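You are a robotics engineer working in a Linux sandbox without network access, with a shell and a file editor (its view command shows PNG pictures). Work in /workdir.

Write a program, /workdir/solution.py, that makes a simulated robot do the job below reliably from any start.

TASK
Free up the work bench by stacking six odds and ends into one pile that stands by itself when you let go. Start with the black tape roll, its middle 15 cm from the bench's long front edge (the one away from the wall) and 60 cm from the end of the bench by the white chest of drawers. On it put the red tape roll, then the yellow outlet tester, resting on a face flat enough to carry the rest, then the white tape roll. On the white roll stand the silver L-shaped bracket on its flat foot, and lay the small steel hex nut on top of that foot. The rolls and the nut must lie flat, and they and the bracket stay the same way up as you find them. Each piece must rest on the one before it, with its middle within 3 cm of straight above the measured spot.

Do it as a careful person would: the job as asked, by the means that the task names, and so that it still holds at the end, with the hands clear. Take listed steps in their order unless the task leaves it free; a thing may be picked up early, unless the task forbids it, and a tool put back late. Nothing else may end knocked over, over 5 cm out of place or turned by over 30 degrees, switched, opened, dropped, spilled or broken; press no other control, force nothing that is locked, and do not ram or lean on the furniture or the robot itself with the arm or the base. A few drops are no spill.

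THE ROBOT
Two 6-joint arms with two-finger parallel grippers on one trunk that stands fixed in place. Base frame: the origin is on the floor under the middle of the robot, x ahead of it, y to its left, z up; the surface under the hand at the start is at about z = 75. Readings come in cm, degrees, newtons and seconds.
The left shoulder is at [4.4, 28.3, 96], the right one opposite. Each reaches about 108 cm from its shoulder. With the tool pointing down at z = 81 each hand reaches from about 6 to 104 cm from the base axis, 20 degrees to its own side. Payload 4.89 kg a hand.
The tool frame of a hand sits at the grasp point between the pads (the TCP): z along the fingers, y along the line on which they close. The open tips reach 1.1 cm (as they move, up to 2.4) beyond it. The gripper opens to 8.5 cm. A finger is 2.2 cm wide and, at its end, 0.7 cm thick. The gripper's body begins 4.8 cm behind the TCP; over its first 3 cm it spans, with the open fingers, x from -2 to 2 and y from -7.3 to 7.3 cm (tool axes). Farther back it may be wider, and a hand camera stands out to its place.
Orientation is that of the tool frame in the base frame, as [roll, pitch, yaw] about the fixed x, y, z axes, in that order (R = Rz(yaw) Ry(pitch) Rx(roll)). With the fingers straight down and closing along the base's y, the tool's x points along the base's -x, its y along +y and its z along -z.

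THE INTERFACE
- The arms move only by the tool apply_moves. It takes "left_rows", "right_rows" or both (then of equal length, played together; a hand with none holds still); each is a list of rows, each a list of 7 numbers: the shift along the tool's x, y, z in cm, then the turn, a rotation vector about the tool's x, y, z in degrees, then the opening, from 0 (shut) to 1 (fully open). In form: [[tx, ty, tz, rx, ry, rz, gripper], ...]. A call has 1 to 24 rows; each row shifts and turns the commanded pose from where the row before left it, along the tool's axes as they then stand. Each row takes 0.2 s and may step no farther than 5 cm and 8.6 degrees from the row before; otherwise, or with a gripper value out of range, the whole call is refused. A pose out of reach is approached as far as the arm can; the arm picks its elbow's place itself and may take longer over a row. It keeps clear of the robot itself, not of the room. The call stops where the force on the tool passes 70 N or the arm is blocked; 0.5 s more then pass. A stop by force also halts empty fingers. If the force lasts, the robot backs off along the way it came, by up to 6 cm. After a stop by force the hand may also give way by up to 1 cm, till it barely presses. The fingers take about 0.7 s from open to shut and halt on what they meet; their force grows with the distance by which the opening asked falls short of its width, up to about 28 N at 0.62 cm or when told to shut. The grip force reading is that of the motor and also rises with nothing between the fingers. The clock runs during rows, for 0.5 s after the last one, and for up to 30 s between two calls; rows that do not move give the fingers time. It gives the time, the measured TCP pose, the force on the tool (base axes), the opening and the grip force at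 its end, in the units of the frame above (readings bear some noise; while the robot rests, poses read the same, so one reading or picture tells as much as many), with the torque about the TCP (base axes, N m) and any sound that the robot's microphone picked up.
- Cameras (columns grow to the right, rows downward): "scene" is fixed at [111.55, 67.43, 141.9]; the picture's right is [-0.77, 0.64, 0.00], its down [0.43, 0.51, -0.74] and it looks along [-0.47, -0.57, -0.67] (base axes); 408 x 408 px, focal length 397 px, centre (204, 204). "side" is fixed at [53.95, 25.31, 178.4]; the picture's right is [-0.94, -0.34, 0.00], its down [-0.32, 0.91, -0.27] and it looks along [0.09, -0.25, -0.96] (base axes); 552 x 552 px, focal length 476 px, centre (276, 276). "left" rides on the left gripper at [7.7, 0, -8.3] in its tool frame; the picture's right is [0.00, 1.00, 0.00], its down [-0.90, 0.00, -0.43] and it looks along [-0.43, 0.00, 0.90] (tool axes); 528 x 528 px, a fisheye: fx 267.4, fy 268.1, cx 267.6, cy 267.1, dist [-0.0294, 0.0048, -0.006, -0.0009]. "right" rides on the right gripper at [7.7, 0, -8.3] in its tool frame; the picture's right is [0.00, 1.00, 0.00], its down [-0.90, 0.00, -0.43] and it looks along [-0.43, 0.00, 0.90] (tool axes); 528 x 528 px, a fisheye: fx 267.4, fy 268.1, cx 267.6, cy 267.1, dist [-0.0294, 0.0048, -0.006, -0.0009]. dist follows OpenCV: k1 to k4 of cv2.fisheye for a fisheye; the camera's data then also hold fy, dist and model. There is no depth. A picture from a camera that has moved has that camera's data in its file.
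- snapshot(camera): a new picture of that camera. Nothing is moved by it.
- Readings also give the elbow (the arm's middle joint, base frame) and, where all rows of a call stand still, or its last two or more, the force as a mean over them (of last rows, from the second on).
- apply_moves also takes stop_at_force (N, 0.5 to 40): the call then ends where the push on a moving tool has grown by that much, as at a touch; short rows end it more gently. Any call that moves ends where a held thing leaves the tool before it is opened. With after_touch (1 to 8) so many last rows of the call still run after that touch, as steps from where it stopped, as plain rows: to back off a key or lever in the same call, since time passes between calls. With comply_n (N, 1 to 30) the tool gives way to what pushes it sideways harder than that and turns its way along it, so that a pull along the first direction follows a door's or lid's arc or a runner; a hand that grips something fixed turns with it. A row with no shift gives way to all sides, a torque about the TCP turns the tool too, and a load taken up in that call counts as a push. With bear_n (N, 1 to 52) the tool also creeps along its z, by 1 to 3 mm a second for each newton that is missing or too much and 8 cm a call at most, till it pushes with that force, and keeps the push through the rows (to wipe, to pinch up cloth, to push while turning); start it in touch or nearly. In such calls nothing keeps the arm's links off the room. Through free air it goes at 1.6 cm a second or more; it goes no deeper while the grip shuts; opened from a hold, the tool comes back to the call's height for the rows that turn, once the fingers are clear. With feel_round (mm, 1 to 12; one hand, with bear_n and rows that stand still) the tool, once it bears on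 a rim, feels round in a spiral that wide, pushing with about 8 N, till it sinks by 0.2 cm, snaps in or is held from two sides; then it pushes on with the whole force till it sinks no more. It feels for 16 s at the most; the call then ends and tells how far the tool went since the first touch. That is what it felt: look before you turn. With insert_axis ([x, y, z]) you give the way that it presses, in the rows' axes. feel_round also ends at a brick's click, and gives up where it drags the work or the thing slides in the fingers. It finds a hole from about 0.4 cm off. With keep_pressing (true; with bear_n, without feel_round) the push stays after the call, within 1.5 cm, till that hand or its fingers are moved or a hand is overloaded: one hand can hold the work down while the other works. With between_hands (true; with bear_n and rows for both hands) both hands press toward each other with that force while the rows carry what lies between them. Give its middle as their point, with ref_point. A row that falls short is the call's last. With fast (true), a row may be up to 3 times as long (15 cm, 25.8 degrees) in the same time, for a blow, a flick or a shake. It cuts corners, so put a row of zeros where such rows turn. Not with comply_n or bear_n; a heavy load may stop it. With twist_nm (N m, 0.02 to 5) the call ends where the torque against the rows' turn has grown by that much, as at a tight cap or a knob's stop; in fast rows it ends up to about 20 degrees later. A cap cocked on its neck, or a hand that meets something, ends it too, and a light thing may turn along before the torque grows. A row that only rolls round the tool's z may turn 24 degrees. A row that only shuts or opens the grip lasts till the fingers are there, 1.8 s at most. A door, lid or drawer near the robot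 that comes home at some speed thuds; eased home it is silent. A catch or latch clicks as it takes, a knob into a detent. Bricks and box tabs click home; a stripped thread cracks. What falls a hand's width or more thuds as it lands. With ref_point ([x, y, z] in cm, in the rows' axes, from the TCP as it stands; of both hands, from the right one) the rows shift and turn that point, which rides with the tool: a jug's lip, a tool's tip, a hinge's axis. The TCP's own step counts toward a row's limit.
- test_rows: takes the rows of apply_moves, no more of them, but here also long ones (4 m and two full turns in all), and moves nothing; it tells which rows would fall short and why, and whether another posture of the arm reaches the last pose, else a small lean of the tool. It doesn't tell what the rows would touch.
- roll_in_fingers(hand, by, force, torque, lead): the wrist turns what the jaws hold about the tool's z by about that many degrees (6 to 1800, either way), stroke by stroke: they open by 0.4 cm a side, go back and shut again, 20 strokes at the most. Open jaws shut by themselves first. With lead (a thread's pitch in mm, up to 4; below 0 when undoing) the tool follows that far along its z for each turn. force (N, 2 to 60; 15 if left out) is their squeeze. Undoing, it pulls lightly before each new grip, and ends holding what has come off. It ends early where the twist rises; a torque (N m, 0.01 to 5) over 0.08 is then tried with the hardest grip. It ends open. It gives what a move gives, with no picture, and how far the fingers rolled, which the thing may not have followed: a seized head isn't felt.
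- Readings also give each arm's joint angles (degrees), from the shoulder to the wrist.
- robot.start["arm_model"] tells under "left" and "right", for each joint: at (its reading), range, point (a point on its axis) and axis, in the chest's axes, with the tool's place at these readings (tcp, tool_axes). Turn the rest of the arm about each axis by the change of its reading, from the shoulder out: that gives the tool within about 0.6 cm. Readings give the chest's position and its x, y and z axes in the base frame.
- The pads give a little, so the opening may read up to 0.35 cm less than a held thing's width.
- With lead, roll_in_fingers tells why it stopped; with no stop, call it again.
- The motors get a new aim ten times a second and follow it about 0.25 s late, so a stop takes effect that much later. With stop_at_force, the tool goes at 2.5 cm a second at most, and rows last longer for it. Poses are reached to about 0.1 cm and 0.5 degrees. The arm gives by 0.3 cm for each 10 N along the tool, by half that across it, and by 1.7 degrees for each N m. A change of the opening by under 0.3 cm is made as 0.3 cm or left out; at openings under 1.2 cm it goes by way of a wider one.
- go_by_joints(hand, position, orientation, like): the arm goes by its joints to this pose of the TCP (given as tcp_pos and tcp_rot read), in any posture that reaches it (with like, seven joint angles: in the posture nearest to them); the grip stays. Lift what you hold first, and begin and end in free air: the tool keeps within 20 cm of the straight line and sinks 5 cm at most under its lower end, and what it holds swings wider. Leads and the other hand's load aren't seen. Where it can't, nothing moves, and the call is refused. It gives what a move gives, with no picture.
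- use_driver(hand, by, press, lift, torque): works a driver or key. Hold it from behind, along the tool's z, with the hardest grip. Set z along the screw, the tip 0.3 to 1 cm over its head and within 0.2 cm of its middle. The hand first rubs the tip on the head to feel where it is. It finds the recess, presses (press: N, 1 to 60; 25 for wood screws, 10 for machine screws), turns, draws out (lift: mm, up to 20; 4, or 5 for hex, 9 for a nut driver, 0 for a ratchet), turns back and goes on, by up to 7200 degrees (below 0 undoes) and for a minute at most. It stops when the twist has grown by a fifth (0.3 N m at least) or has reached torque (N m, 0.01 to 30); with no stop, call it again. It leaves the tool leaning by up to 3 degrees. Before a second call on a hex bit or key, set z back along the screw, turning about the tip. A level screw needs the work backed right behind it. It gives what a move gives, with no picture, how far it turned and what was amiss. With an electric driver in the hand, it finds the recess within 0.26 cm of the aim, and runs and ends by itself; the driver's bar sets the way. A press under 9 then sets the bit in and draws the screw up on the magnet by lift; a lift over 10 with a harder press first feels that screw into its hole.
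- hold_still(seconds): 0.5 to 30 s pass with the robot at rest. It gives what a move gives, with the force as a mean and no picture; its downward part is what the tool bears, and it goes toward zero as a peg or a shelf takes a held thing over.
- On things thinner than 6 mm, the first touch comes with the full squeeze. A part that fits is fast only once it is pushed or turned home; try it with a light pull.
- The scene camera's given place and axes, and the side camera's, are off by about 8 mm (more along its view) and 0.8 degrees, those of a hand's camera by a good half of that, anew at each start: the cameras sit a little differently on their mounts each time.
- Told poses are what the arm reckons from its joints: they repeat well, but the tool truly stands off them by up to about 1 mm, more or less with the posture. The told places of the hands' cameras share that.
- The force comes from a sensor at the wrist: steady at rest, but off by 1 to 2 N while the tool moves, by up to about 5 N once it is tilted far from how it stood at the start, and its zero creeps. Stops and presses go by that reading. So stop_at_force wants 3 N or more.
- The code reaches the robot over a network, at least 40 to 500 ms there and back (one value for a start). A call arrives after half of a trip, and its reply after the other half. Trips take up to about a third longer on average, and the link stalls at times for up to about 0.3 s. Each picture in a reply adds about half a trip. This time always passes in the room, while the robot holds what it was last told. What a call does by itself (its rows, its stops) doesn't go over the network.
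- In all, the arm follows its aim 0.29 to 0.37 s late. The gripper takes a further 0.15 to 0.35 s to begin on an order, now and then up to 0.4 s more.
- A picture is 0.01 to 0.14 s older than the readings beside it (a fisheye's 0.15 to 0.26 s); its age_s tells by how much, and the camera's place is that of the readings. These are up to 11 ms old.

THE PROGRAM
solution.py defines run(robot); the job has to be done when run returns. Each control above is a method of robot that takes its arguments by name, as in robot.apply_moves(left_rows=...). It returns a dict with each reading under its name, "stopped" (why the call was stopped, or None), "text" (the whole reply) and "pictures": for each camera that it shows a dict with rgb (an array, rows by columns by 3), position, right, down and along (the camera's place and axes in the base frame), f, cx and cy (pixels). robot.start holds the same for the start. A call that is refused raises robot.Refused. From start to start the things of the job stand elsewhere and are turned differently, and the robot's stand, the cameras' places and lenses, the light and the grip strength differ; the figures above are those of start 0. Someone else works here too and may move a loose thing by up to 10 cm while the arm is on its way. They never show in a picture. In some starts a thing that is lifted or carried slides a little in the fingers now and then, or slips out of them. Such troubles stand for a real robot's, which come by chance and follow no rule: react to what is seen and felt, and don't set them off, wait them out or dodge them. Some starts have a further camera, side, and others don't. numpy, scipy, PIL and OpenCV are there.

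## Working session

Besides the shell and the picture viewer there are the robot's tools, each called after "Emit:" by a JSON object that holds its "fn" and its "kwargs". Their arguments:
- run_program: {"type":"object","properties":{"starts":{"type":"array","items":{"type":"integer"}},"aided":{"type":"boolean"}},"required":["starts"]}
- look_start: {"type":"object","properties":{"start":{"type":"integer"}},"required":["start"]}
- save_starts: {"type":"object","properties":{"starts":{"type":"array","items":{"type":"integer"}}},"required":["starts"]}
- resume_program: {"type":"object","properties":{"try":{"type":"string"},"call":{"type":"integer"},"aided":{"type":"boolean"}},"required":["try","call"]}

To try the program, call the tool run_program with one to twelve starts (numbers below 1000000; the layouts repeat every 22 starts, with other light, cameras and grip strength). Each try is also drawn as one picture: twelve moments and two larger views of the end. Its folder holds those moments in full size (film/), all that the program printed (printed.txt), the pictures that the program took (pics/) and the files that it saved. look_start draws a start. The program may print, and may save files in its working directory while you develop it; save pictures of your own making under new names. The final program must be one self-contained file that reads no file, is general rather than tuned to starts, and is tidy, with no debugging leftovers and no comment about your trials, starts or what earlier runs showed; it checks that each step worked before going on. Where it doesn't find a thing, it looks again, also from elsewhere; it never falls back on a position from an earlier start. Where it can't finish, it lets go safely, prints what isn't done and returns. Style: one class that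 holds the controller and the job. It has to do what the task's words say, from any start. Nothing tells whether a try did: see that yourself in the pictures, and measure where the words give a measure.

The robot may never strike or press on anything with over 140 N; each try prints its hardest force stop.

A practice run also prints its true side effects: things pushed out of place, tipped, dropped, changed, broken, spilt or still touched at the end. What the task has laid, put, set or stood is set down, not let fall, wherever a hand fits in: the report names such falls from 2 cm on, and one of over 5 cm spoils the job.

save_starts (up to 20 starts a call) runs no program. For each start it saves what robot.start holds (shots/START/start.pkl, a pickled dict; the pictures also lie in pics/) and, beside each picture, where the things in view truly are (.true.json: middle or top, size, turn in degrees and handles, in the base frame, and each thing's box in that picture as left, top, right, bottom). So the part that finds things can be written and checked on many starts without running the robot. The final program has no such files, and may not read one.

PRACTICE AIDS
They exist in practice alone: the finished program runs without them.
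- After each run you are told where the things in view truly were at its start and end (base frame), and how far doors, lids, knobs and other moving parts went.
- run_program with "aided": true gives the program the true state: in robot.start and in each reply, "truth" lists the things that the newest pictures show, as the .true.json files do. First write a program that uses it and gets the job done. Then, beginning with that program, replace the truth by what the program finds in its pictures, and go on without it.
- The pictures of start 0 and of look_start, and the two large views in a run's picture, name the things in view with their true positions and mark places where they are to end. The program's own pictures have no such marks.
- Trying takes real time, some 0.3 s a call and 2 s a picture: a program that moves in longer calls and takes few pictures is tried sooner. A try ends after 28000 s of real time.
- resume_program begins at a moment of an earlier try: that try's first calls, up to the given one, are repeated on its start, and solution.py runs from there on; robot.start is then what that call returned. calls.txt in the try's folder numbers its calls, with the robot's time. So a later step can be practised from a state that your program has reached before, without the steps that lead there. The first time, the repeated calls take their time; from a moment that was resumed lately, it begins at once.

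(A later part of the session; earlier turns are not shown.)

Emit:
{"fn": "run_program", "kwargs": {"starts": [506,507,508,509,510,511,512,513,514,515,516]}}

```text
start 506: the program ran to its end; ended at 307 s after 161 calls; force stops 0; side effects: none; picture: runs/014_start506/film.png
truly, at the start (base frame, cm): insulating tape middle [60.2, -17.6, 75.9], turned 153.0 degrees; bench top top [113.1, 12.7, 75.0], turned -135.0 degrees; insulating tape middle [61.2, -4.7, 75.9], turned -6.0 degrees; outlet tester middle [74.2, -10.5, 76.3], turned -135.0 degrees; insulating tape middle [51.8, -10.8, 75.9], turned -38.0 degrees; angle bracket middle [83.6, 22.2, 78.0], turned 99.0 degrees; nut middle [95.9, 38.2, 75.4], turned 134.0 degrees; power block switch middle [70.6, -34.0, 79.4], turned to -12.0 degrees (shut -12.0, open 12.0); reset button middle [74.0, -29.3, 79.2], slid to -0.0 (shut 0.0, open 0.3); dimmer knob middle [65.6, -39.1, 79.7], turned to 135.0 degrees (shut -135.0, open 135.0); plug-in lampholder middle [77.4, -27.2, 80.3], turned -135.0 degrees; test button middle [75.4, -30.7, 79.2], slid to -0.0 (shut 0.0, open 0.3); pliers middle [58.9, -37.6, 75.8], turned 43.0 degrees; cross screwdriver middle [72.1, -47.4, 76.5], turned -129.0 degrees; voltage pen middle [87.4, -30.8, 75.9], turned 54.0 degrees; battery cap middle [91.8, -24.8, 75.9], turned 54.0 degrees
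truly, at the end (base frame, cm): insulating tape middle [80.5, 8.6, 75.9], turned 153.0 degrees; bench top top [113.1, 12.7, 75.0], turned -135.0 degrees; insulating tape middle [80.5, 8.6, 77.8], turned -6.0 degrees; outlet tester middle [79.9, 8.6, 80.1], turned -90.0 degrees; insulating tape middle [80.6, 8.6, 82.4], turned -38.0 degrees; angle bracket middle [79.7, 8.4, 86.4], turned -180.0 degrees; nut middle [79.7, 8.3, 84.0], turned 121.0 degrees; dimmer knob middle [65.6, -39.1, 79.7], turned to 135.0 degrees (shut -135.0, open 135.0); pliers middle [58.9, -37.6, 75.8], turned 43.0 degrees; power block switch middle [70.6, -34.0, 79.4], turned to -12.0 degrees (shut -12.0, open 12.0); sponge middle [51.6, -68.6, 81.6]; cross screwdriver middle [72.1, -47.4, 76.5], turned -129.0 degrees; reset button middle [74.0, -29.3, 79.2], slid to -0.0 (shut 0.0, open 0.3); test button middle [75.4, -30.7, 79.2], slid to -0.0 (shut 0.0, open 0.3); plug-in lampholder middle [77.4, -27.2, 80.3], turned -135.0 degrees; glass cleaner trigger middle [70.0, -80.4, 102.5], turned to -0.0 degrees (shut 0.0, open 20.0)
truly, parts that move: power block switch turns from -12 (shut) to 12 (open) degrees: -12 at the start, -12 to -12 on the way, -12 at the end; reset button slides from 0 (shut) to 3 (open) mm: -0 at the start, -0 to -0 on the way, -0 at the end; dimmer knob turns from -135 (shut) to 135 (open) degrees: 135 at the start, 135 to 135 on the way, 135 at the end; test button slides from 0 (shut) to 3 (open) mm: -0 at the start, -0 to -0 on the way, -0 at the end; voltage pen button slides from 0 (shut) to 2 (open) mm: -0 at the start, -0 to -0 on the way, -0 at the end; fourth lampholder turns from -2 (shut) to 2 (open) degrees: 0 at the start, 0 to 0 on the way, 0 at the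 end; glass cleaner trigger turns from 0 (shut) to 20 (open) degrees: -0 at the start, -0 to -0 on the way, -0 at the end
All six pieces are stacked.

start 507: the program ran to its end; ended at 301 s after 163 calls; force stops 0; side effects: none; picture: runs/014_start507/film.png
truly, at the start (base frame, cm): insulating tape middle [52.8, -13.6, 75.9], turned -51.0 degrees; bench top top [106.1, 12.7, 75.0], turned -135.0 degrees; insulating tape middle [56.3, -2.8, 75.9], turned -12.0 degrees; outlet tester middle [67.1, -10.5, 76.3], turned -135.0 degrees; insulating tape middle [44.3, -8.9, 75.9], turned 92.0 degrees; angle bracket middle [90.9, 29.0, 78.0], turned -150.0 degrees; nut middle [74.6, 25.7, 75.4], turned 46.0 degrees; plug-in lampholder middle [70.4, -27.2, 80.3], turned -135.0 degrees; reset button middle [66.9, -29.3, 79.2], slid to -0.0 (shut 0.0, open 0.3); test button middle [68.3, -30.7, 79.2], slid to -0.0 (shut 0.0, open 0.3); power block switch middle [63.5, -34.0, 79.4], turned to -12.0 degrees (shut -12.0, open 12.0); dimmer knob middle [58.5, -39.1, 79.7], turned to 135.0 degrees (shut -135.0, open 135.0); pliers middle [51.9, -37.6, 75.8], turned 43.0 degrees; voltage pen middle [80.3, -30.8, 75.9], turned 54.0 degrees; battery cap middle [84.7, -24.8, 75.9], turned 54.0 degrees
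truly, at the end (base frame, cm): insulating tape middle [73.5, 8.5, 75.9], turned -52.0 degrees; bench top top [106.1, 12.7, 75.0], turned -135.0 degrees; insulating tape middle [73.5, 8.5, 77.8], turned -13.0 degrees; outlet tester middle [72.7, 8.5, 80.1], turned -90.0 degrees; insulating tape middle [73.3, 8.4, 82.4], turned 93.0 degrees; angle bracket middle [72.3, 8.5, 86.4], turned -180.0 degrees; nut middle [72.3, 8.5, 84.0], turned 60.0 degrees; dimmer knob middle [58.5, -39.1, 79.7], turned to 135.0 degrees (shut -135.0, open 135.0); pliers middle [51.9, -37.6, 75.8], turned 43.0 degrees; power block switch middle [63.5, -34.0, 79.4], turned to -12.0 degrees (shut -12.0, open 12.0); cross screwdriver middle [65.1, -47.4, 76.5], turned -129.0 degrees; reset button middle [66.9, -29.3, 79.2], slid to -0.0 (shut 0.0, open 0.3); test button middle [68.3, -30.7, 79.2], slid to -0.0 (shut 0.0, open 0.3); sponge middle [44.6, -68.6, 81.6]; plug-in lampholder middle [70.4, -27.2, 80.3], turned -135.0 degrees; glass cleaner trigger middle [62.9, -80.4, 102.5], turned to -0.0 degrees (shut 0.0, open 20.0)
truly, parts that move: reset button slides from 0 (shut) to 3 (open) mm: -0 at the start, -0 to -0 on the way, -0 at the end; test button slides from 0 (shut) to 3 (open) mm: -0 at the start, -0 to -0 on the way, -0 at the end; power block switch turns from -12 (shut) to 12 (open) degrees: -12 at the start, -12 to -12 on the way, -12 at the end; dimmer knob turns from -135 (shut) to 135 (open) degrees: 135 at the start, 135 to 135 on the way, 135 at the end; voltage pen button slides from 0 (shut) to 2 (open) mm: -0 at the start, -0 to -0 on the way, -0 at the end; fourth lampholder turns from -2 (shut) to 2 (open) degrees: 0 at the start, 0 to 0 on the way, 0 at the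 end; glass cleaner trigger turns from 0 (shut) to 20 (open) degrees: -0 at the start, -0 to -0 on the way, -0 at the end
All six pieces are stacked.

start 508: the program ran to its end; ended at 312 s after 165 calls; force stops 0; side effects: none; picture: runs/014_start508/film.png
truly, at the start (base frame, cm): insulating tape middle [68.2, -24.1, 75.9], turned -34.0 degrees; bench top top [113.1, 12.7, 75.0], turned -135.0 degrees; insulating tape middle [61.9, -3.5, 75.9], turned 79.0 degrees; outlet tester middle [74.2, -10.5, 76.3], turned -135.0 degrees; insulating tape middle [57.1, -14.0, 75.9], turned 95.0 degrees; angle bracket middle [84.7, 25.6, 78.0], turned 79.0 degrees; nut middle [76.1, 24.2, 75.4], turned 56.0 degrees; power block switch middle [70.6, -34.0, 79.4], turned to -12.0 degrees (shut -12.0, open 12.0); plug-in lampholder middle [77.4, -27.2, 80.3], turned -135.0 degrees; reset button middle [74.0, -29.3, 79.2], slid to -0.0 (shut 0.0, open 0.3); test button middle [75.4, -30.7, 79.2], slid to -0.0 (shut 0.0, open 0.3); dimmer knob middle [65.6, -39.1, 79.7], turned to 135.0 degrees (shut -135.0, open 135.0); pliers middle [58.9, -37.6, 75.8], turned 43.0 degrees; cross screwdriver middle [72.1, -47.4, 76.5], turned -129.0 degrees; voltage pen middle [87.4, -30.8, 75.9], turned 54.0 degrees; battery cap middle [91.8, -24.8, 75.9], turned 54.0 degrees
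truly, at the end (base frame, cm): insulating tape middle [80.6, 8.5, 75.9], turned -19.0 degrees; bench top top [113.1, 12.7, 75.0], turned -135.0 degrees; insulating tape middle [80.7, 8.5, 77.8], turned 79.0 degrees; outlet tester middle [79.8, 8.5, 80.1], turned -90.0 degrees; insulating tape middle [80.5, 8.3, 82.4], turned 94.0 degrees; angle bracket middle [79.4, 8.6, 86.4], turned 170.0 degrees; nut middle [79.4, 8.6, 84.0], turned 52.0 degrees; dimmer knob middle [65.6, -39.1, 79.7], turned to 135.0 degrees (shut -135.0, open 135.0); pliers middle [58.9, -37.6, 75.8], turned 43.0 degrees; power block switch middle [70.6, -34.0, 79.4], turned to -12.0 degrees (shut -12.0, open 12.0); sponge middle [51.6, -68.6, 81.6]; cross screwdriver middle [72.1, -47.4, 76.5], turned -129.0 degrees; reset button middle [74.0, -29.3, 79.2], slid to -0.0 (shut 0.0, open 0.3); test button middle [75.4, -30.7, 79.2], slid to -0.0 (shut 0.0, open 0.3); plug-in lampholder middle [77.4, -27.2, 80.3], turned -135.0 degrees; glass cleaner trigger middle [70.0, -80.4, 102.5], turned to -0.0 degrees (shut 0.0, open 20.0)
truly, parts that move: power block switch turns from -12 (shut) to 12 (open) degrees: -12 at the start, -12 to -12 on the way, -12 at the end; reset button slides from 0 (shut) to 3 (open) mm: -0 at the start, -0 to -0 on the way, -0 at the end; test button slides from 0 (shut) to 3 (open) mm: -0 at the start, -0 to -0 on the way, -0 at the end; dimmer knob turns from -135 (shut) to 135 (open) degrees: 135 at the start, 135 to 135 on the way, 135 at the end; voltage pen button slides from 0 (shut) to 2 (open) mm: -0 at the start, -0 to -0 on the way, -0 at the end; fourth lampholder turns from -2 (shut) to 2 (open) degrees: 0 at the start, 0 to 0 on the way, 0 at the end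; glass cleaner trigger turns from 0 (shut) to 20 (open) degrees: -0 at the start, -0 to -0 on the way, -0 at the end
All six pieces are stacked.

start 509: the program ran to its end; ended at 285 s after 157 calls; force stops 0; side effects: none; picture: runs/014_start509/film.png
truly, at the start (base frame, cm): insulating tape middle [65.7, -28.2, 75.9], turned 57.0 degrees; bench top top [109.6, 9.2, 75.0], turned -135.0 degrees; insulating tape middle [62.3, -2.9, 75.9], turned 15.0 degrees; outlet tester middle [70.7, -14.1, 76.3], turned -135.0 degrees; insulating tape middle [52.3, -12.6, 75.9], turned 62.0 degrees; angle bracket middle [98.9, 17.2, 78.0], turned 142.0 degrees; nut middle [95.0, 23.0, 75.4], turned -47.0 degrees; power block switch middle [67.1, -37.6, 79.4], turned to -12.0 degrees (shut -12.0, open 12.0); reset button middle [70.4, -32.8, 79.2], slid to -0.0 (shut 0.0, open 0.3); plug-in lampholder middle [73.9, -30.8, 80.3], turned -135.0 degrees; dimmer knob middle [62.0, -42.6, 79.7], turned to 135.0 degrees (shut -135.0, open 135.0); test button middle [71.8, -34.2, 79.2], slid to -0.0 (shut 0.0, open 0.3); pliers middle [55.4, -41.2, 75.8], turned 43.0 degrees
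truly, at the end (base frame, cm): insulating tape middle [77.0, 4.9, 75.9], turned 87.0 degrees; bench top top [109.6, 9.2, 75.0], turned -135.0 degrees; insulating tape middle [77.0, 4.9, 77.8], turned 15.0 degrees; outlet tester middle [76.3, 4.9, 80.1], turned -90.0 degrees; insulating tape middle [77.0, 4.7, 82.4], turned 61.0 degrees; angle bracket middle [75.8, 4.7, 86.4], turned 180.0 degrees; nut middle [75.9, 4.8, 84.0], turned -61.0 degrees; dimmer knob middle [62.0, -42.6, 79.7], turned to 135.0 degrees (shut -135.0, open 135.0); pliers middle [55.4, -41.2, 75.8], turned 43.0 degrees; power block switch middle [67.1, -37.6, 79.4], turned to -12.0 degrees (shut -12.0, open 12.0); reset button middle [70.4, -32.8, 79.2], slid to -0.0 (shut 0.0, open 0.3); test button middle [71.8, -34.2, 79.2], slid to -0.0 (shut 0.0, open 0.3); cross screwdriver middle [68.6, -50.9, 76.5], turned -129.0 degrees; plug-in lampholder middle [73.9, -30.8, 80.3], turned -135.0 degrees; sponge middle [48.1, -72.1, 81.6]
truly, parts that move: power block switch turns from -12 (shut) to 12 (open) degrees: -12 at the start, -12 to -12 on the way, -12 at the end; reset button slides from 0 (shut) to 3 (open) mm: -0 at the start, -0 to -0 on the way, -0 at the end; dimmer knob turns from -135 (shut) to 135 (open) degrees: 135 at the start, 135 to 135 on the way, 135 at the end; test button slides from 0 (shut) to 3 (open) mm: -0 at the start, -0 to -0 on the way, -0 at the end; voltage pen button slides from 0 (shut) to 2 (open) mm: -0 at the start, -0 to -0 on the way, -0 at the end; fourth lampholder turns from -2 (shut) to 2 (open) degrees: 0 at the start, 0 to 0 on the way, 0 at the end; third lampholder turns from -2 (shut) to 2 (open) degrees: 0 at the start, 0 to 0 on the way,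 0 at the end
All six pieces are stacked.

start 510: the program ran to its end; ended at 299 s after 157 calls; force stops 0; side effects: none; picture: runs/014_start510/film.png
truly, at the start (base frame, cm): insulating tape middle [54.7, -25.7, 75.9], turned -42.0 degrees; bench top top [106.1, 5.7, 75.0], turned -135.0 degrees; insulating tape middle [55.2, -8.0, 75.9], turned 20.0 degrees; outlet tester middle [67.1, -17.6, 76.3], turned -135.0 degrees; insulating tape middle [50.3, -17.5, 75.9], turned 51.0 degrees; angle bracket middle [94.6, 10.2, 78.0], turned 174.0 degrees; nut middle [85.5, 25.8, 75.4], turned -52.0 degrees; plug-in lampholder middle [70.4, -34.3, 80.3], turned -135.0 degrees; reset button middle [66.9, -36.3, 79.2], slid to -0.0 (shut 0.0, open 0.3); power block switch middle [63.5, -41.1, 79.4], turned to -12.0 degrees (shut -12.0, open 12.0); test button middle [68.3, -37.8, 79.2], slid to -0.0 (shut 0.0, open 0.3); dimmer knob middle [58.5, -46.2, 79.7], turned to 135.0 degrees (shut -135.0, open 135.0); pliers middle [51.9, -44.7, 75.8], turned 43.0 degrees
truly, at the end (base frame, cm): insulating tape middle [73.5, 1.4, 75.9], turned -28.0 degrees; bench top top [106.1, 5.7, 75.0], turned -135.0 degrees; insulating tape middle [73.5, 1.3, 77.8], turned 21.0 degrees; outlet tester middle [73.0, 1.3, 80.1], turned -100.0 degrees; insulating tape middle [73.6, 1.2, 82.4], turned 51.0 degrees; angle bracket middle [72.5, 1.4, 86.4], turned 170.0 degrees; nut middle [72.5, 1.5, 84.0], turned -70.0 degrees; dimmer knob middle [58.5, -46.2, 79.7], turned to 135.0 degrees (shut -135.0, open 135.0); pliers middle [51.9, -44.7, 75.8], turned 43.0 degrees; power block switch middle [63.5, -41.1, 79.4], turned to -12.0 degrees (shut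 -12.0, open 12.0); reset button middle [66.9, -36.3, 79.2], slid to -0.0 (shut 0.0, open 0.3); test button middle [68.3, -37.8, 79.2], slid to -0.0 (shut 0.0, open 0.3); plug-in lampholder middle [70.4, -34.3, 80.3], turned -135.0 degrees; cross screwdriver middle [65.1, -54.4, 76.5], turned -129.0 degrees; sponge middle [44.5, -75.7, 81.6]; voltage pen button middle [79.4, -39.0, 77.0], slid to -0.0 (shut 0.0, open 0.2)
truly, parts that move: reset button slides from 0 (shut) to 3 (open) mm: -0 at the start, -0 to -0 on the way, -0 at the end; power block switch turns from -12 (shut) to 12 (open) degrees: -12 at the start, -12 to -12 on the way, -12 at the end; test button slides from 0 (shut) to 3 (open) mm: -0 at the start, -0 to -0 on the way, -0 at the end; dimmer knob turns from -135 (shut) to 135 (open) degrees: 135 at the start, 135 to 135 on the way, 135 at the end; voltage pen button slides from 0 (shut) to 2 (open) mm: -0 at the start, -0 to -0 on the way, -0 at the end; fourth lampholder turns from -2 (shut) to 2 (open) degrees: 0 at the start, 0 to 0 on the way, 0 at the end; third lampholder turns from -2 (shut) to 2 (open) degrees: 0 at the start, 0 to 0 on the way, 0 at the end
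All six pieces are stacked.

start 511: the program ran to its end; ended at 337 s after 161 calls; force stops 0; side effects: none; picture: runs/014_start511/film.png
truly, at the start (base frame, cm): insulating tape middle [55.4, -19.6, 75.9], turned -144.0 degrees; bench top top [109.6, 9.2, 75.0], turned -135.0 degrees; insulating tape middle [58.1, -4.2, 75.9], turned 13.0 degrees; outlet tester middle [70.7, -14.1, 76.3], turned -135.0 degrees; insulating tape middle [45.3, -12.7, 75.9], turned 18.0 degrees; angle bracket middle [87.8, 8.9, 78.0], turned -71.0 degrees; nut middle [90.5, 28.6, 75.4], turned 18.0 degrees; plug-in lampholder middle [73.9, -30.7, 80.3], turned -135.0 degrees; reset button middle [70.4, -32.8, 79.2], slid to -0.0 (shut 0.0, open 0.3); test button middle [71.8, -34.2, 79.2], slid to -0.0 (shut 0.0, open 0.3); power block switch middle [67.1, -37.6, 79.4], turned to -12.0 degrees (shut -12.0, open 12.0); dimmer knob middle [62.0, -42.6, 79.7], turned to 135.0 degrees (shut -135.0, open 135.0); pliers middle [55.4, -41.1, 75.8], turned 43.0 degrees; voltage pen middle [83.9, -34.3, 75.9], turned 54.0 degrees; battery cap middle [88.2, -28.4, 75.9], turned 54.0 degrees; cross screwdriver middle [68.6, -50.9, 76.5], turned -129.0 degrees
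truly, at the end (base frame, cm): insulating tape middle [77.1, 5.0, 75.9], turned -145.0 degrees; bench top top [109.6, 9.2, 75.0], turned -135.0 degrees; insulating tape middle [77.1, 4.9, 77.8], turned 13.0 degrees; outlet tester middle [76.2, 5.0, 80.1], turned -90.0 degrees; insulating tape middle [76.8, 5.0, 82.4], turned 17.0 degrees; angle bracket middle [75.8, 5.2, 86.4], turned 180.0 degrees; nut middle [75.8, 5.1, 84.0], turned -1.0 degrees; dimmer knob middle [62.0, -42.6, 79.7], turned to 135.0 degrees (shut -135.0, open 135.0); pliers middle [55.4, -41.1, 75.8], turned 43.0 degrees; power block switch middle [67.1, -37.6, 79.4], turned to -12.0 degrees (shut -12.0, open 12.0); reset button middle [70.4, -32.8, 79.2], slid to -0.0 (shut 0.0, open 0.3); test button middle [71.8, -34.2, 79.2], slid to -0.0 (shut 0.0, open 0.3); cross screwdriver middle [68.6, -50.9, 76.5], turned -129.0 degrees; plug-in lampholder middle [73.9, -30.7, 80.3], turned -135.0 degrees; sponge middle [48.1, -72.1, 81.6]
truly, parts that move: reset button slides from 0 (shut) to 3 (open) mm: -0 at the start, -0 to -0 on the way, -0 at the end; test button slides from 0 (shut) to 3 (open) mm: -0 at the start, -0 to -0 on the way, -0 at the end; power block switch turns from -12 (shut) to 12 (open) degrees: -12 at the start, -12 to -12 on the way, -12 at the end; dimmer knob turns from -135 (shut) to 135 (open) degrees: 135 at the start, 135 to 135 on the way, 135 at the end; voltage pen button slides from 0 (shut) to 2 (open) mm: -0 at the start, -0 to -0 on the way, -0 at the end; fourth lampholder turns from -2 (shut) to 2 (open) degrees: 0 at the start, 0 to 0 on the way, 0 at the end
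All six pieces are stacked.

start 512: the program ran to its end; ended at 401 s after 208 calls; force stops 0; side effects: none; picture: runs/014_start512/film.png
truly, at the start (base frame, cm): insulating tape middle [61.0, -25.3, 75.9], turned 163.0 degrees; bench top top [109.6, 9.2, 75.0], turned -135.0 degrees; insulating tape middle [57.6, -6.4, 75.9], turned 155.0 degrees; outlet tester middle [70.7, -14.1, 76.3], turned -135.0 degrees; insulating tape middle [50.9, -16.7, 75.9], turned 136.0 degrees; angle bracket middle [85.3, 13.3, 78.0], turned 75.0 degrees; nut middle [74.8, 14.1, 75.4], turned 130.0 degrees; reset button middle [70.4, -32.8, 79.2], slid to -0.0 (shut 0.0, open 0.3); power block switch middle [67.1, -37.6, 79.4], turned to -12.0 degrees (shut -12.0, open 12.0); plug-in lampholder middle [73.9, -30.8, 80.3], turned -135.0 degrees; dimmer knob middle [62.0, -42.6, 79.7], turned to 135.0 degrees (shut -135.0, open 135.0); test button middle [71.8, -34.2, 79.2], slid to -0.0 (shut 0.0, open 0.3); pliers middle [55.4, -41.2, 75.8], turned 43.0 degrees; cross screwdriver middle [68.6, -50.9, 76.5], turned -129.0 degrees; voltage pen middle [83.8, -34.3, 75.9], turned 54.0 degrees
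truly, at the end (base frame, cm): insulating tape middle [77.0, 5.0, 75.9], turned -167.0 degrees; bench top top [109.6, 9.2, 75.0], turned -135.0 degrees; insulating tape middle [77.1, 5.0, 77.8], turned 155.0 degrees; outlet tester middle [76.5, 5.0, 80.1], turned -90.0 degrees; insulating tape middle [77.2, 4.9, 82.4], turned 136.0 degrees; angle bracket middle [76.2, 5.1, 86.4], turned 180.0 degrees; nut middle [76.1, 5.2, 84.0], turned 180.0 degrees; dimmer knob middle [62.0, -42.6, 79.7], turned to 135.0 degrees (shut -135.0, open 135.0); pliers middle [55.4, -41.2, 75.8], turned 43.0 degrees; power block switch middle [67.1, -37.6, 79.4], turned to -12.0 degrees (shut -12.0, open 12.0); reset button middle [70.4, -32.8, 79.2], slid to -0.0 (shut 0.0, open 0.3); test button middle [71.8, -34.2, 79.2], slid to -0.0 (shut 0.0, open 0.3); cross screwdriver middle [68.6, -50.9, 76.5], turned -129.0 degrees; plug-in lampholder middle [73.9, -30.8, 80.3], turned -135.0 degrees; sponge middle [48.1, -72.1, 81.6]
truly, parts that move: reset button slides from 0 (shut) to 3 (open) mm: -0 at the start, -0 to -0 on the way, -0 at the end; power block switch turns from -12 (shut) to 12 (open) degrees: -12 at the start, -12 to -12 on the way, -12 at the end; dimmer knob turns from -135 (shut) to 135 (open) degrees: 135 at the start, 135 to 135 on the way, 135 at the end; test button slides from 0 (shut) to 3 (open) mm: -0 at the start, -0 to -0 on the way, -0 at the end; voltage pen button slides from 0 (shut) to 2 (open) mm: -0 at the start, -0 to -0 on the way, -0 at the end; fourth lampholder turns from -2 (shut) to 2 (open) degrees: 0 at the start, 0 to 0 on the way, 0 at the end
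The tester has slid in the fingers and gets a new grip before it goes over the pile.
The bracket has slipped out of the fingers.
It fell from high enough to turn over; which way up it has landed is not checked.
All six pieces are stacked.

start 513: the program ran to its end; ended at 288 s after 163 calls; force stops 0; side effects: none; picture: runs/014_start513/film.png
truly, at the start (base frame, cm): insulating tape middle [59.8, -23.5, 75.9], turned 68.0 degrees; bench top top [109.6, 9.2, 75.0], turned -135.0 degrees; insulating tape middle [59.0, -0.8, 75.9], turned 40.0 degrees; outlet tester middle [70.7, -14.1, 76.3], turned -135.0 degrees; insulating tape middle [49.2, -10.9, 75.9], turned -70.0 degrees; angle bracket middle [81.3, 13.4, 78.0], turned -53.0 degrees; nut middle [92.8, 9.7, 75.4], turned 110.0 degrees; reset button middle [70.4, -32.8, 79.2], slid to -0.0 (shut 0.0, open 0.3); plug-in lampholder middle [73.9, -30.8, 80.3], turned -135.0 degrees; power block switch middle [67.1, -37.6, 79.4], turned to -12.0 degrees (shut -12.0, open 12.0); test button middle [71.8, -34.2, 79.2], slid to -0.0 (shut 0.0, open 0.3); dimmer knob middle [62.0, -42.6, 79.7], turned to 135.0 degrees (shut -135.0, open 135.0); pliers middle [55.4, -41.2, 75.8], turned 43.0 degrees; cross screwdriver middle [68.6, -50.9, 76.5], turned -129.0 degrees; voltage pen middle [83.8, -34.3, 75.9], turned 54.0 degrees; battery cap middle [88.2, -28.4, 75.9], turned 54.0 degrees
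truly, at the end (base frame, cm): insulating tape middle [77.0, 4.9, 75.9], turned 67.0 degrees; bench top top [109.6, 9.2, 75.0], turned -135.0 degrees; insulating tape middle [77.0, 5.0, 77.8], turned 41.0 degrees; outlet tester middle [76.3, 5.0, 80.1], turned -90.0 degrees; insulating tape middle [77.0, 4.9, 82.4], turned -71.0 degrees; angle bracket middle [75.9, 5.0, 86.4], turned -170.0 degrees; nut middle [75.9, 5.0, 84.0], turned 129.0 degrees; dimmer knob middle [62.0, -42.6, 79.7], turned to 135.0 degrees (shut -135.0, open 135.0); pliers middle [55.4, -41.2, 75.8], turned 43.0 degrees; power block switch middle [67.1, -37.6, 79.4], turned to -12.0 degrees (shut -12.0, open 12.0); reset button middle [70.4, -32.8, 79.2], slid to -0.0 (shut 0.0, open 0.3); test button middle [71.8, -34.2, 79.2], slid to -0.0 (shut 0.0, open 0.3); cross screwdriver middle [68.6, -50.9, 76.5], turned -129.0 degrees; plug-in lampholder middle [73.9, -30.8, 80.3], turned -135.0 degrees; sponge middle [48.1, -72.1, 81.6]
truly, parts that move: reset button slides from 0 (shut) to 3 (open) mm: -0 at the start, -0 to -0 on the way, -0 at the end; power block switch turns from -12 (shut) to 12 (open) degrees: -12 at the start, -12 to -12 on the way, -12 at the end; test button slides from 0 (shut) to 3 (open) mm: -0 at the start, -0 to -0 on the way, -0 at the end; dimmer knob turns from -135 (shut) to 135 (open) degrees: 135 at the start, 135 to 135 on the way, 135 at the end; voltage pen button slides from 0 (shut) to 2 (open) mm: -0 at the start, -0 to -0 on the way, -0 at the end; fourth lampholder turns from -2 (shut) to 2 (open) degrees: 0 at the start, 0 to 0 on the way, 0 at the end; third lampholder turns from -2 (shut) to 2 (open) degrees: 0 at the start, 0 to 0 on the way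, 0 at the end
All six pieces are stacked.

start 514: the program ran to its end; ended at 363 s after 187 calls; force stops 0; side effects: none; picture: runs/014_start514/film.png
truly, at the start (base frame, cm): insulating tape middle [63.8, -17.1, 75.9], turned -123.0 degrees; bench top top [116.7, 9.2, 75.0], turned -135.0 degrees; insulating tape middle [66.3, -0.1, 75.9], turned 80.0 degrees; outlet tester middle [77.7, -14.1, 76.3], turned -135.0 degrees; insulating tape middle [57.1, -9.1, 75.9], turned 158.0 degrees; angle bracket middle [100.9, 35.0, 78.0], turned -39.0 degrees; nut middle [90.2, 23.8, 75.4], turned 156.0 degrees; plug-in lampholder middle [81.0, -30.8, 80.3], turned -135.0 degrees; reset button middle [77.5, -32.8, 79.2], slid to -0.0 (shut 0.0, open 0.3); power block switch middle [74.1, -37.6, 79.4], turned to -12.0 degrees (shut -12.0, open 12.0); test button middle [78.9, -34.2, 79.2], slid to -0.0 (shut 0.0, open 0.3); dimmer knob middle [69.1, -42.6, 79.7], turned to 135.0 degrees (shut -135.0, open 135.0); pliers middle [62.5, -41.2, 75.8], turned 43.0 degrees
truly, at the end (base frame, cm): insulating tape middle [84.1, 5.1, 75.9], turned -122.0 degrees; bench top top [116.7, 9.2, 75.0], turned -135.0 degrees; insulating tape middle [84.0, 5.0, 77.8], turned 79.0 degrees; outlet tester middle [83.2, 5.0, 80.1], turned -90.0 degrees; insulating tape middle [83.8, 4.9, 82.4], turned 158.0 degrees; angle bracket middle [82.8, 5.0, 86.4], turned 179.0 degrees; nut middle [82.9, 4.9, 84.0], turned -179.0 degrees; pliers middle [62.5, -41.2, 75.8], turned 43.0 degrees; dimmer knob middle [69.1, -42.6, 79.7], turned to 135.0 degrees (shut -135.0, open 135.0); power block switch middle [74.1, -37.6, 79.4], turned to -12.0 degrees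 (shut -12.0, open 12.0); sponge middle [55.2, -72.1, 81.6]; reset button middle [77.5, -32.8, 79.2], slid to -0.0 (shut 0.0, open 0.3); test button middle [78.9, -34.2, 79.2], slid to -0.0 (shut 0.0, open 0.3); cross screwdriver middle [75.7, -50.9, 76.5], turned -129.0 degrees; plug-in lampholder middle [81.0, -30.8, 80.3], turned -135.0 degrees
truly, parts that move: reset button slides from 0 (shut) to 3 (open) mm: -0 at the start, -0 to -0 on the way, -0 at the end; power block switch turns from -12 (shut) to 12 (open) degrees: -12 at the start, -12 to -12 on the way, -12 at the end; test button slides from 0 (shut) to 3 (open) mm: -0 at the start, -0 to -0 on the way, -0 at the end; dimmer knob turns from -135 (shut) to 135 (open) degrees: 135 at the start, 135 to 135 on the way, 135 at the end; voltage pen button slides from 0 (shut) to 2 (open) mm: -0 at the start, -0 to -0 on the way, -0 at the end; fourth lampholder turns from -2 (shut) to 2 (open) degrees: 0 at the start, 0 to 0 on the way, 0 at the end
The bracket has slid in the fingers and gets a new grip before it goes over the pile.
All six pieces are stacked.

start 515: the program ran to its end; ended at 295 s after 163 calls; force stops 0; side effects: none; picture: runs/014_start515/film.png
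truly, at the start (base frame, cm): insulating tape middle [59.2, -13.4, 75.9], turned 118.0 degrees; bench top top [109.6, 16.3, 75.0], turned -135.0 degrees; insulating tape middle [54.6, 2.0, 75.9], turned 39.0 degrees; outlet tester middle [70.7, -7.0, 76.3], turned -135.0 degrees; insulating tape middle [49.5, -5.6, 75.9], turned -135.0 degrees; angle bracket middle [102.1, 29.6, 78.0], turned -167.0 degrees; nut middle [89.9, 25.9, 75.4], turned 40.0 degrees; plug-in lampholder middle [73.9, -23.7, 80.3], turned -135.0 degrees; power block switch middle [67.1, -30.5, 79.4], turned to -12.0 degrees (shut -12.0, open 12.0); reset button middle [70.4, -25.7, 79.2], slid to -0.0 (shut 0.0, open 0.3); test button middle [71.8, -27.1, 79.2], slid to -0.0 (shut 0.0, open 0.3); dimmer knob middle [62.0, -35.6, 79.7], turned to 135.0 degrees (shut -135.0, open 135.0); cross screwdriver middle [68.6, -43.8, 76.5], turned -129.0 degrees; pliers middle [55.4, -34.1, 75.8], turned 43.0 degrees; voltage pen middle [83.8, -27.2, 75.9], turned 54.0 degrees; battery cap middle [88.2, -21.3, 75.9], turned 54.0 degrees
truly, at the end (base frame, cm): insulating tape middle [77.1, 12.1, 75.9], turned 118.0 degrees; bench top top [109.6, 16.3, 75.0], turned -135.0 degrees; insulating tape middle [77.1, 12.1, 77.8], turned 45.0 degrees; outlet tester middle [76.3, 12.1, 80.1], turned -90.0 degrees; insulating tape middle [77.0, 12.0, 82.4], turned -135.0 degrees; angle bracket middle [75.8, 12.0, 86.4], turned 179.0 degrees; nut middle [75.8, 11.9, 84.0], turned 58.0 degrees; dimmer knob middle [62.0, -35.6, 79.7], turned to 135.0 degrees (shut -135.0, open 135.0); pliers middle [55.4, -34.1, 75.8], turned 43.0 degrees; sponge middle [48.1, -65.0, 81.6]; power block switch middle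 [67.1, -30.5, 79.4], turned to -12.0 degrees (shut -12.0, open 12.0); cross screwdriver middle [68.6, -43.8, 76.5], turned -129.0 degrees; reset button middle [70.4, -25.7, 79.2], slid to -0.0 (shut 0.0, open 0.3); test button middle [71.8, -27.1, 79.2], slid to -0.0 (shut 0.0, open 0.3); glass cleaner trigger middle [66.5, -76.9, 102.5], turned to -0.0 degrees (shut 0.0, open 20.0); plug-in lampholder middle [73.9, -23.7, 80.3], turned -135.0 degrees
truly, parts that move: power block switch turns from -12 (shut) to 12 (open) degrees: -12 at the start, -12 to -12 on the way, -12 at the end; reset button slides from 0 (shut) to 3 (open) mm: -0 at the start, -0 to -0 on the way, -0 at the end; test button slides from 0 (shut) to 3 (open) mm: -0 at the start, -0 to -0 on the way, -0 at the end; dimmer knob turns from -135 (shut) to 135 (open) degrees: 135 at the start, 135 to 135 on the way, 135 at the end; fourth lampholder turns from -2 (shut) to 2 (open) degrees: 0 at the start, 0 to 0 on the way, 0 at the end; voltage pen button slides from 0 (shut) to 2 (open) mm: -0 at the start, -0 to -0 on the way, -0 at the end; glass cleaner trigger turns from 0 (shut) to 20 (open) degrees: -0 at the start, -0 to -0 on the way, -0 at the end
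All six pieces are stacked.

start 516: the program ran to its end; ended at 324 s after 161 calls; force stops 0; side effects: none; picture: runs/014_start516/film.png
truly, at the start (base frame, cm): insulating tape middle [58.0, -21.2, 75.9], turned 65.0 degrees; bench top top [106.1, 12.7, 75.0], turned -135.0 degrees; insulating tape middle [53.4, -2.9, 75.9], turned 122.0 degrees; outlet tester middle [67.1, -10.5, 76.3], turned -135.0 degrees; insulating tape middle [46.9, -11.0, 75.9], turned 124.0 degrees; angle bracket middle [67.9, 16.3, 78.0], turned 35.0 degrees; nut middle [81.3, 35.4, 75.4], turned 160.0 degrees; plug-in lampholder middle [70.4, -27.2, 80.3], turned -135.0 degrees; reset button middle [66.9, -29.3, 79.2], slid to -0.0 (shut 0.0, open 0.3); test button middle [68.3, -30.7, 79.2], slid to -0.0 (shut 0.0, open 0.3); power block switch middle [63.5, -34.0, 79.4], turned to -12.0 degrees (shut -12.0, open 12.0); dimmer knob middle [58.5, -39.1, 79.7], turned to 135.0 degrees (shut -135.0, open 135.0); voltage pen middle [80.3, -30.8, 75.9], turned 54.0 degrees; battery cap middle [84.7, -24.8, 75.9], turned 54.0 degrees; pliers middle [51.9, -37.6, 75.8], turned 43.0 degrees; cross screwdriver middle [65.1, -47.4, 76.5], turned -129.0 degrees
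truly, at the end (base frame, cm): insulating tape middle [73.5, 8.5, 75.9], turned 64.0 degrees; bench top top [106.1, 12.7, 75.0], turned -135.0 degrees; insulating tape middle [73.5, 8.5, 77.8], turned 122.0 degrees; outlet tester middle [72.7, 8.7, 80.1], turned -90.0 degrees; insulating tape middle [73.5, 8.7, 82.4], turned 124.0 degrees; angle bracket middle [74.8, 8.7, 86.4], turned 0.0 degrees; nut middle [74.8, 8.8, 84.0], turned -180.0 degrees; dimmer knob middle [58.5, -39.1, 79.7], turned to 135.0 degrees (shut -135.0, open 135.0); pliers middle [51.9, -37.6, 75.8], turned 43.0 degrees; power block switch middle [63.5, -34.0, 79.4], turned to -12.0 degrees (shut -12.0, open 12.0); cross screwdriver middle [65.1, -47.4, 76.5], turned -129.0 degrees; reset button middle [66.9, -29.3, 79.2], slid to -0.0 (shut 0.0, open 0.3); test button middle [68.3, -30.7, 79.2], slid to -0.0 (shut 0.0, open 0.3); sponge middle [44.6, -68.6, 81.6]; plug-in lampholder middle [70.4, -27.2, 80.3], turned -135.0 degrees; glass cleaner trigger middle [62.9, -80.4, 102.5], turned to -0.0 degrees (shut 0.0, open 20.0)
truly, parts that move: reset button slides from 0 (shut) to 3 (open) mm: -0 at the start, -0 to -0 on the way, -0 at the end; test button slides from 0 (shut) to 3 (open) mm: -0 at the start, -0 to -0 on the way, -0 at the end; power block switch turns from -12 (shut) to 12 (open) degrees: -12 at the start, -12 to -12 on the way, -12 at the end; dimmer knob turns from -135 (shut) to 135 (open) degrees: 135 at the start, 135 to 135 on the way, 135 at the end; voltage pen button slides from 0 (shut) to 2 (open) mm: -0 at the start, -0 to -0 on the way, -0 at the end; glass cleaner trigger turns from 0 (shut) to 20 (open) degrees: -0 at the start, -0 to -0 on the way, -0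 at the end; fourth lampholder turns from -2 (shut) to 2 (open) degrees: 0 at the start, 0 to 0 on the way, 0 at the end
All six pieces are stacked.
```

View /workdir/runs/014_start512/film.png

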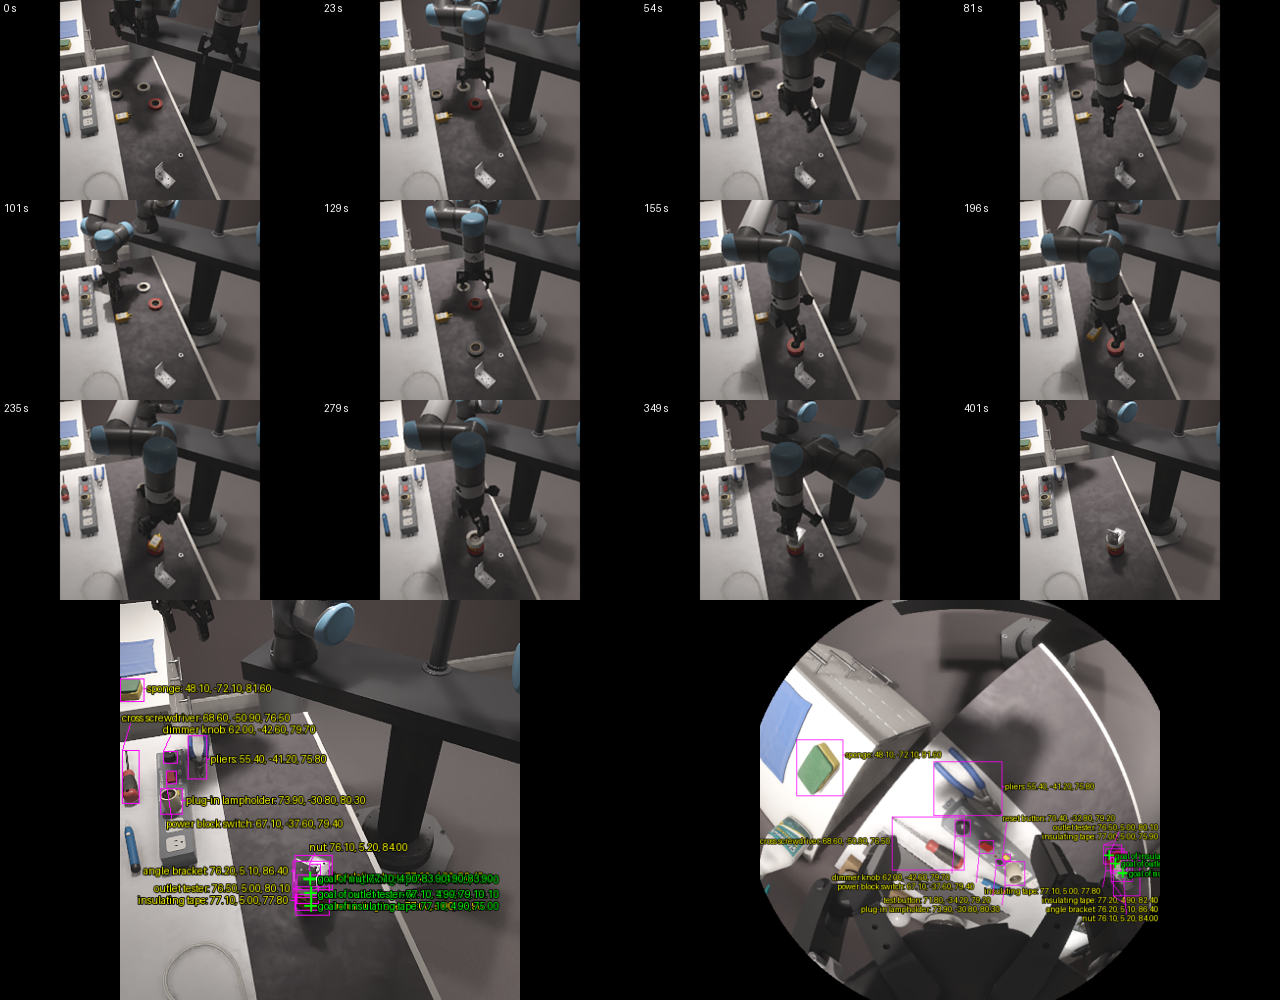

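```bash
cd /workdir; cmp solution.py dev/sol.py && cmp solution.py runs/014_start512/solution.py && echo same; ls runs | tail -12; grep -n -i -E "left the tool|stopped" runs/014_start512/calls.txt | cut -c1-220 | head -20; tail -3 runs/014_start512/calls.txt | cut -c1-200
```

```text
same
013_start8
014_start506
014_start507
014_start508
014_start509
014_start510
014_start511
014_start512
014_start513
014_start514
014_start515
014_start516
206 397.0 s apply_moves
207 397.2 s snapshot
208 401.2 s apply_moves
```

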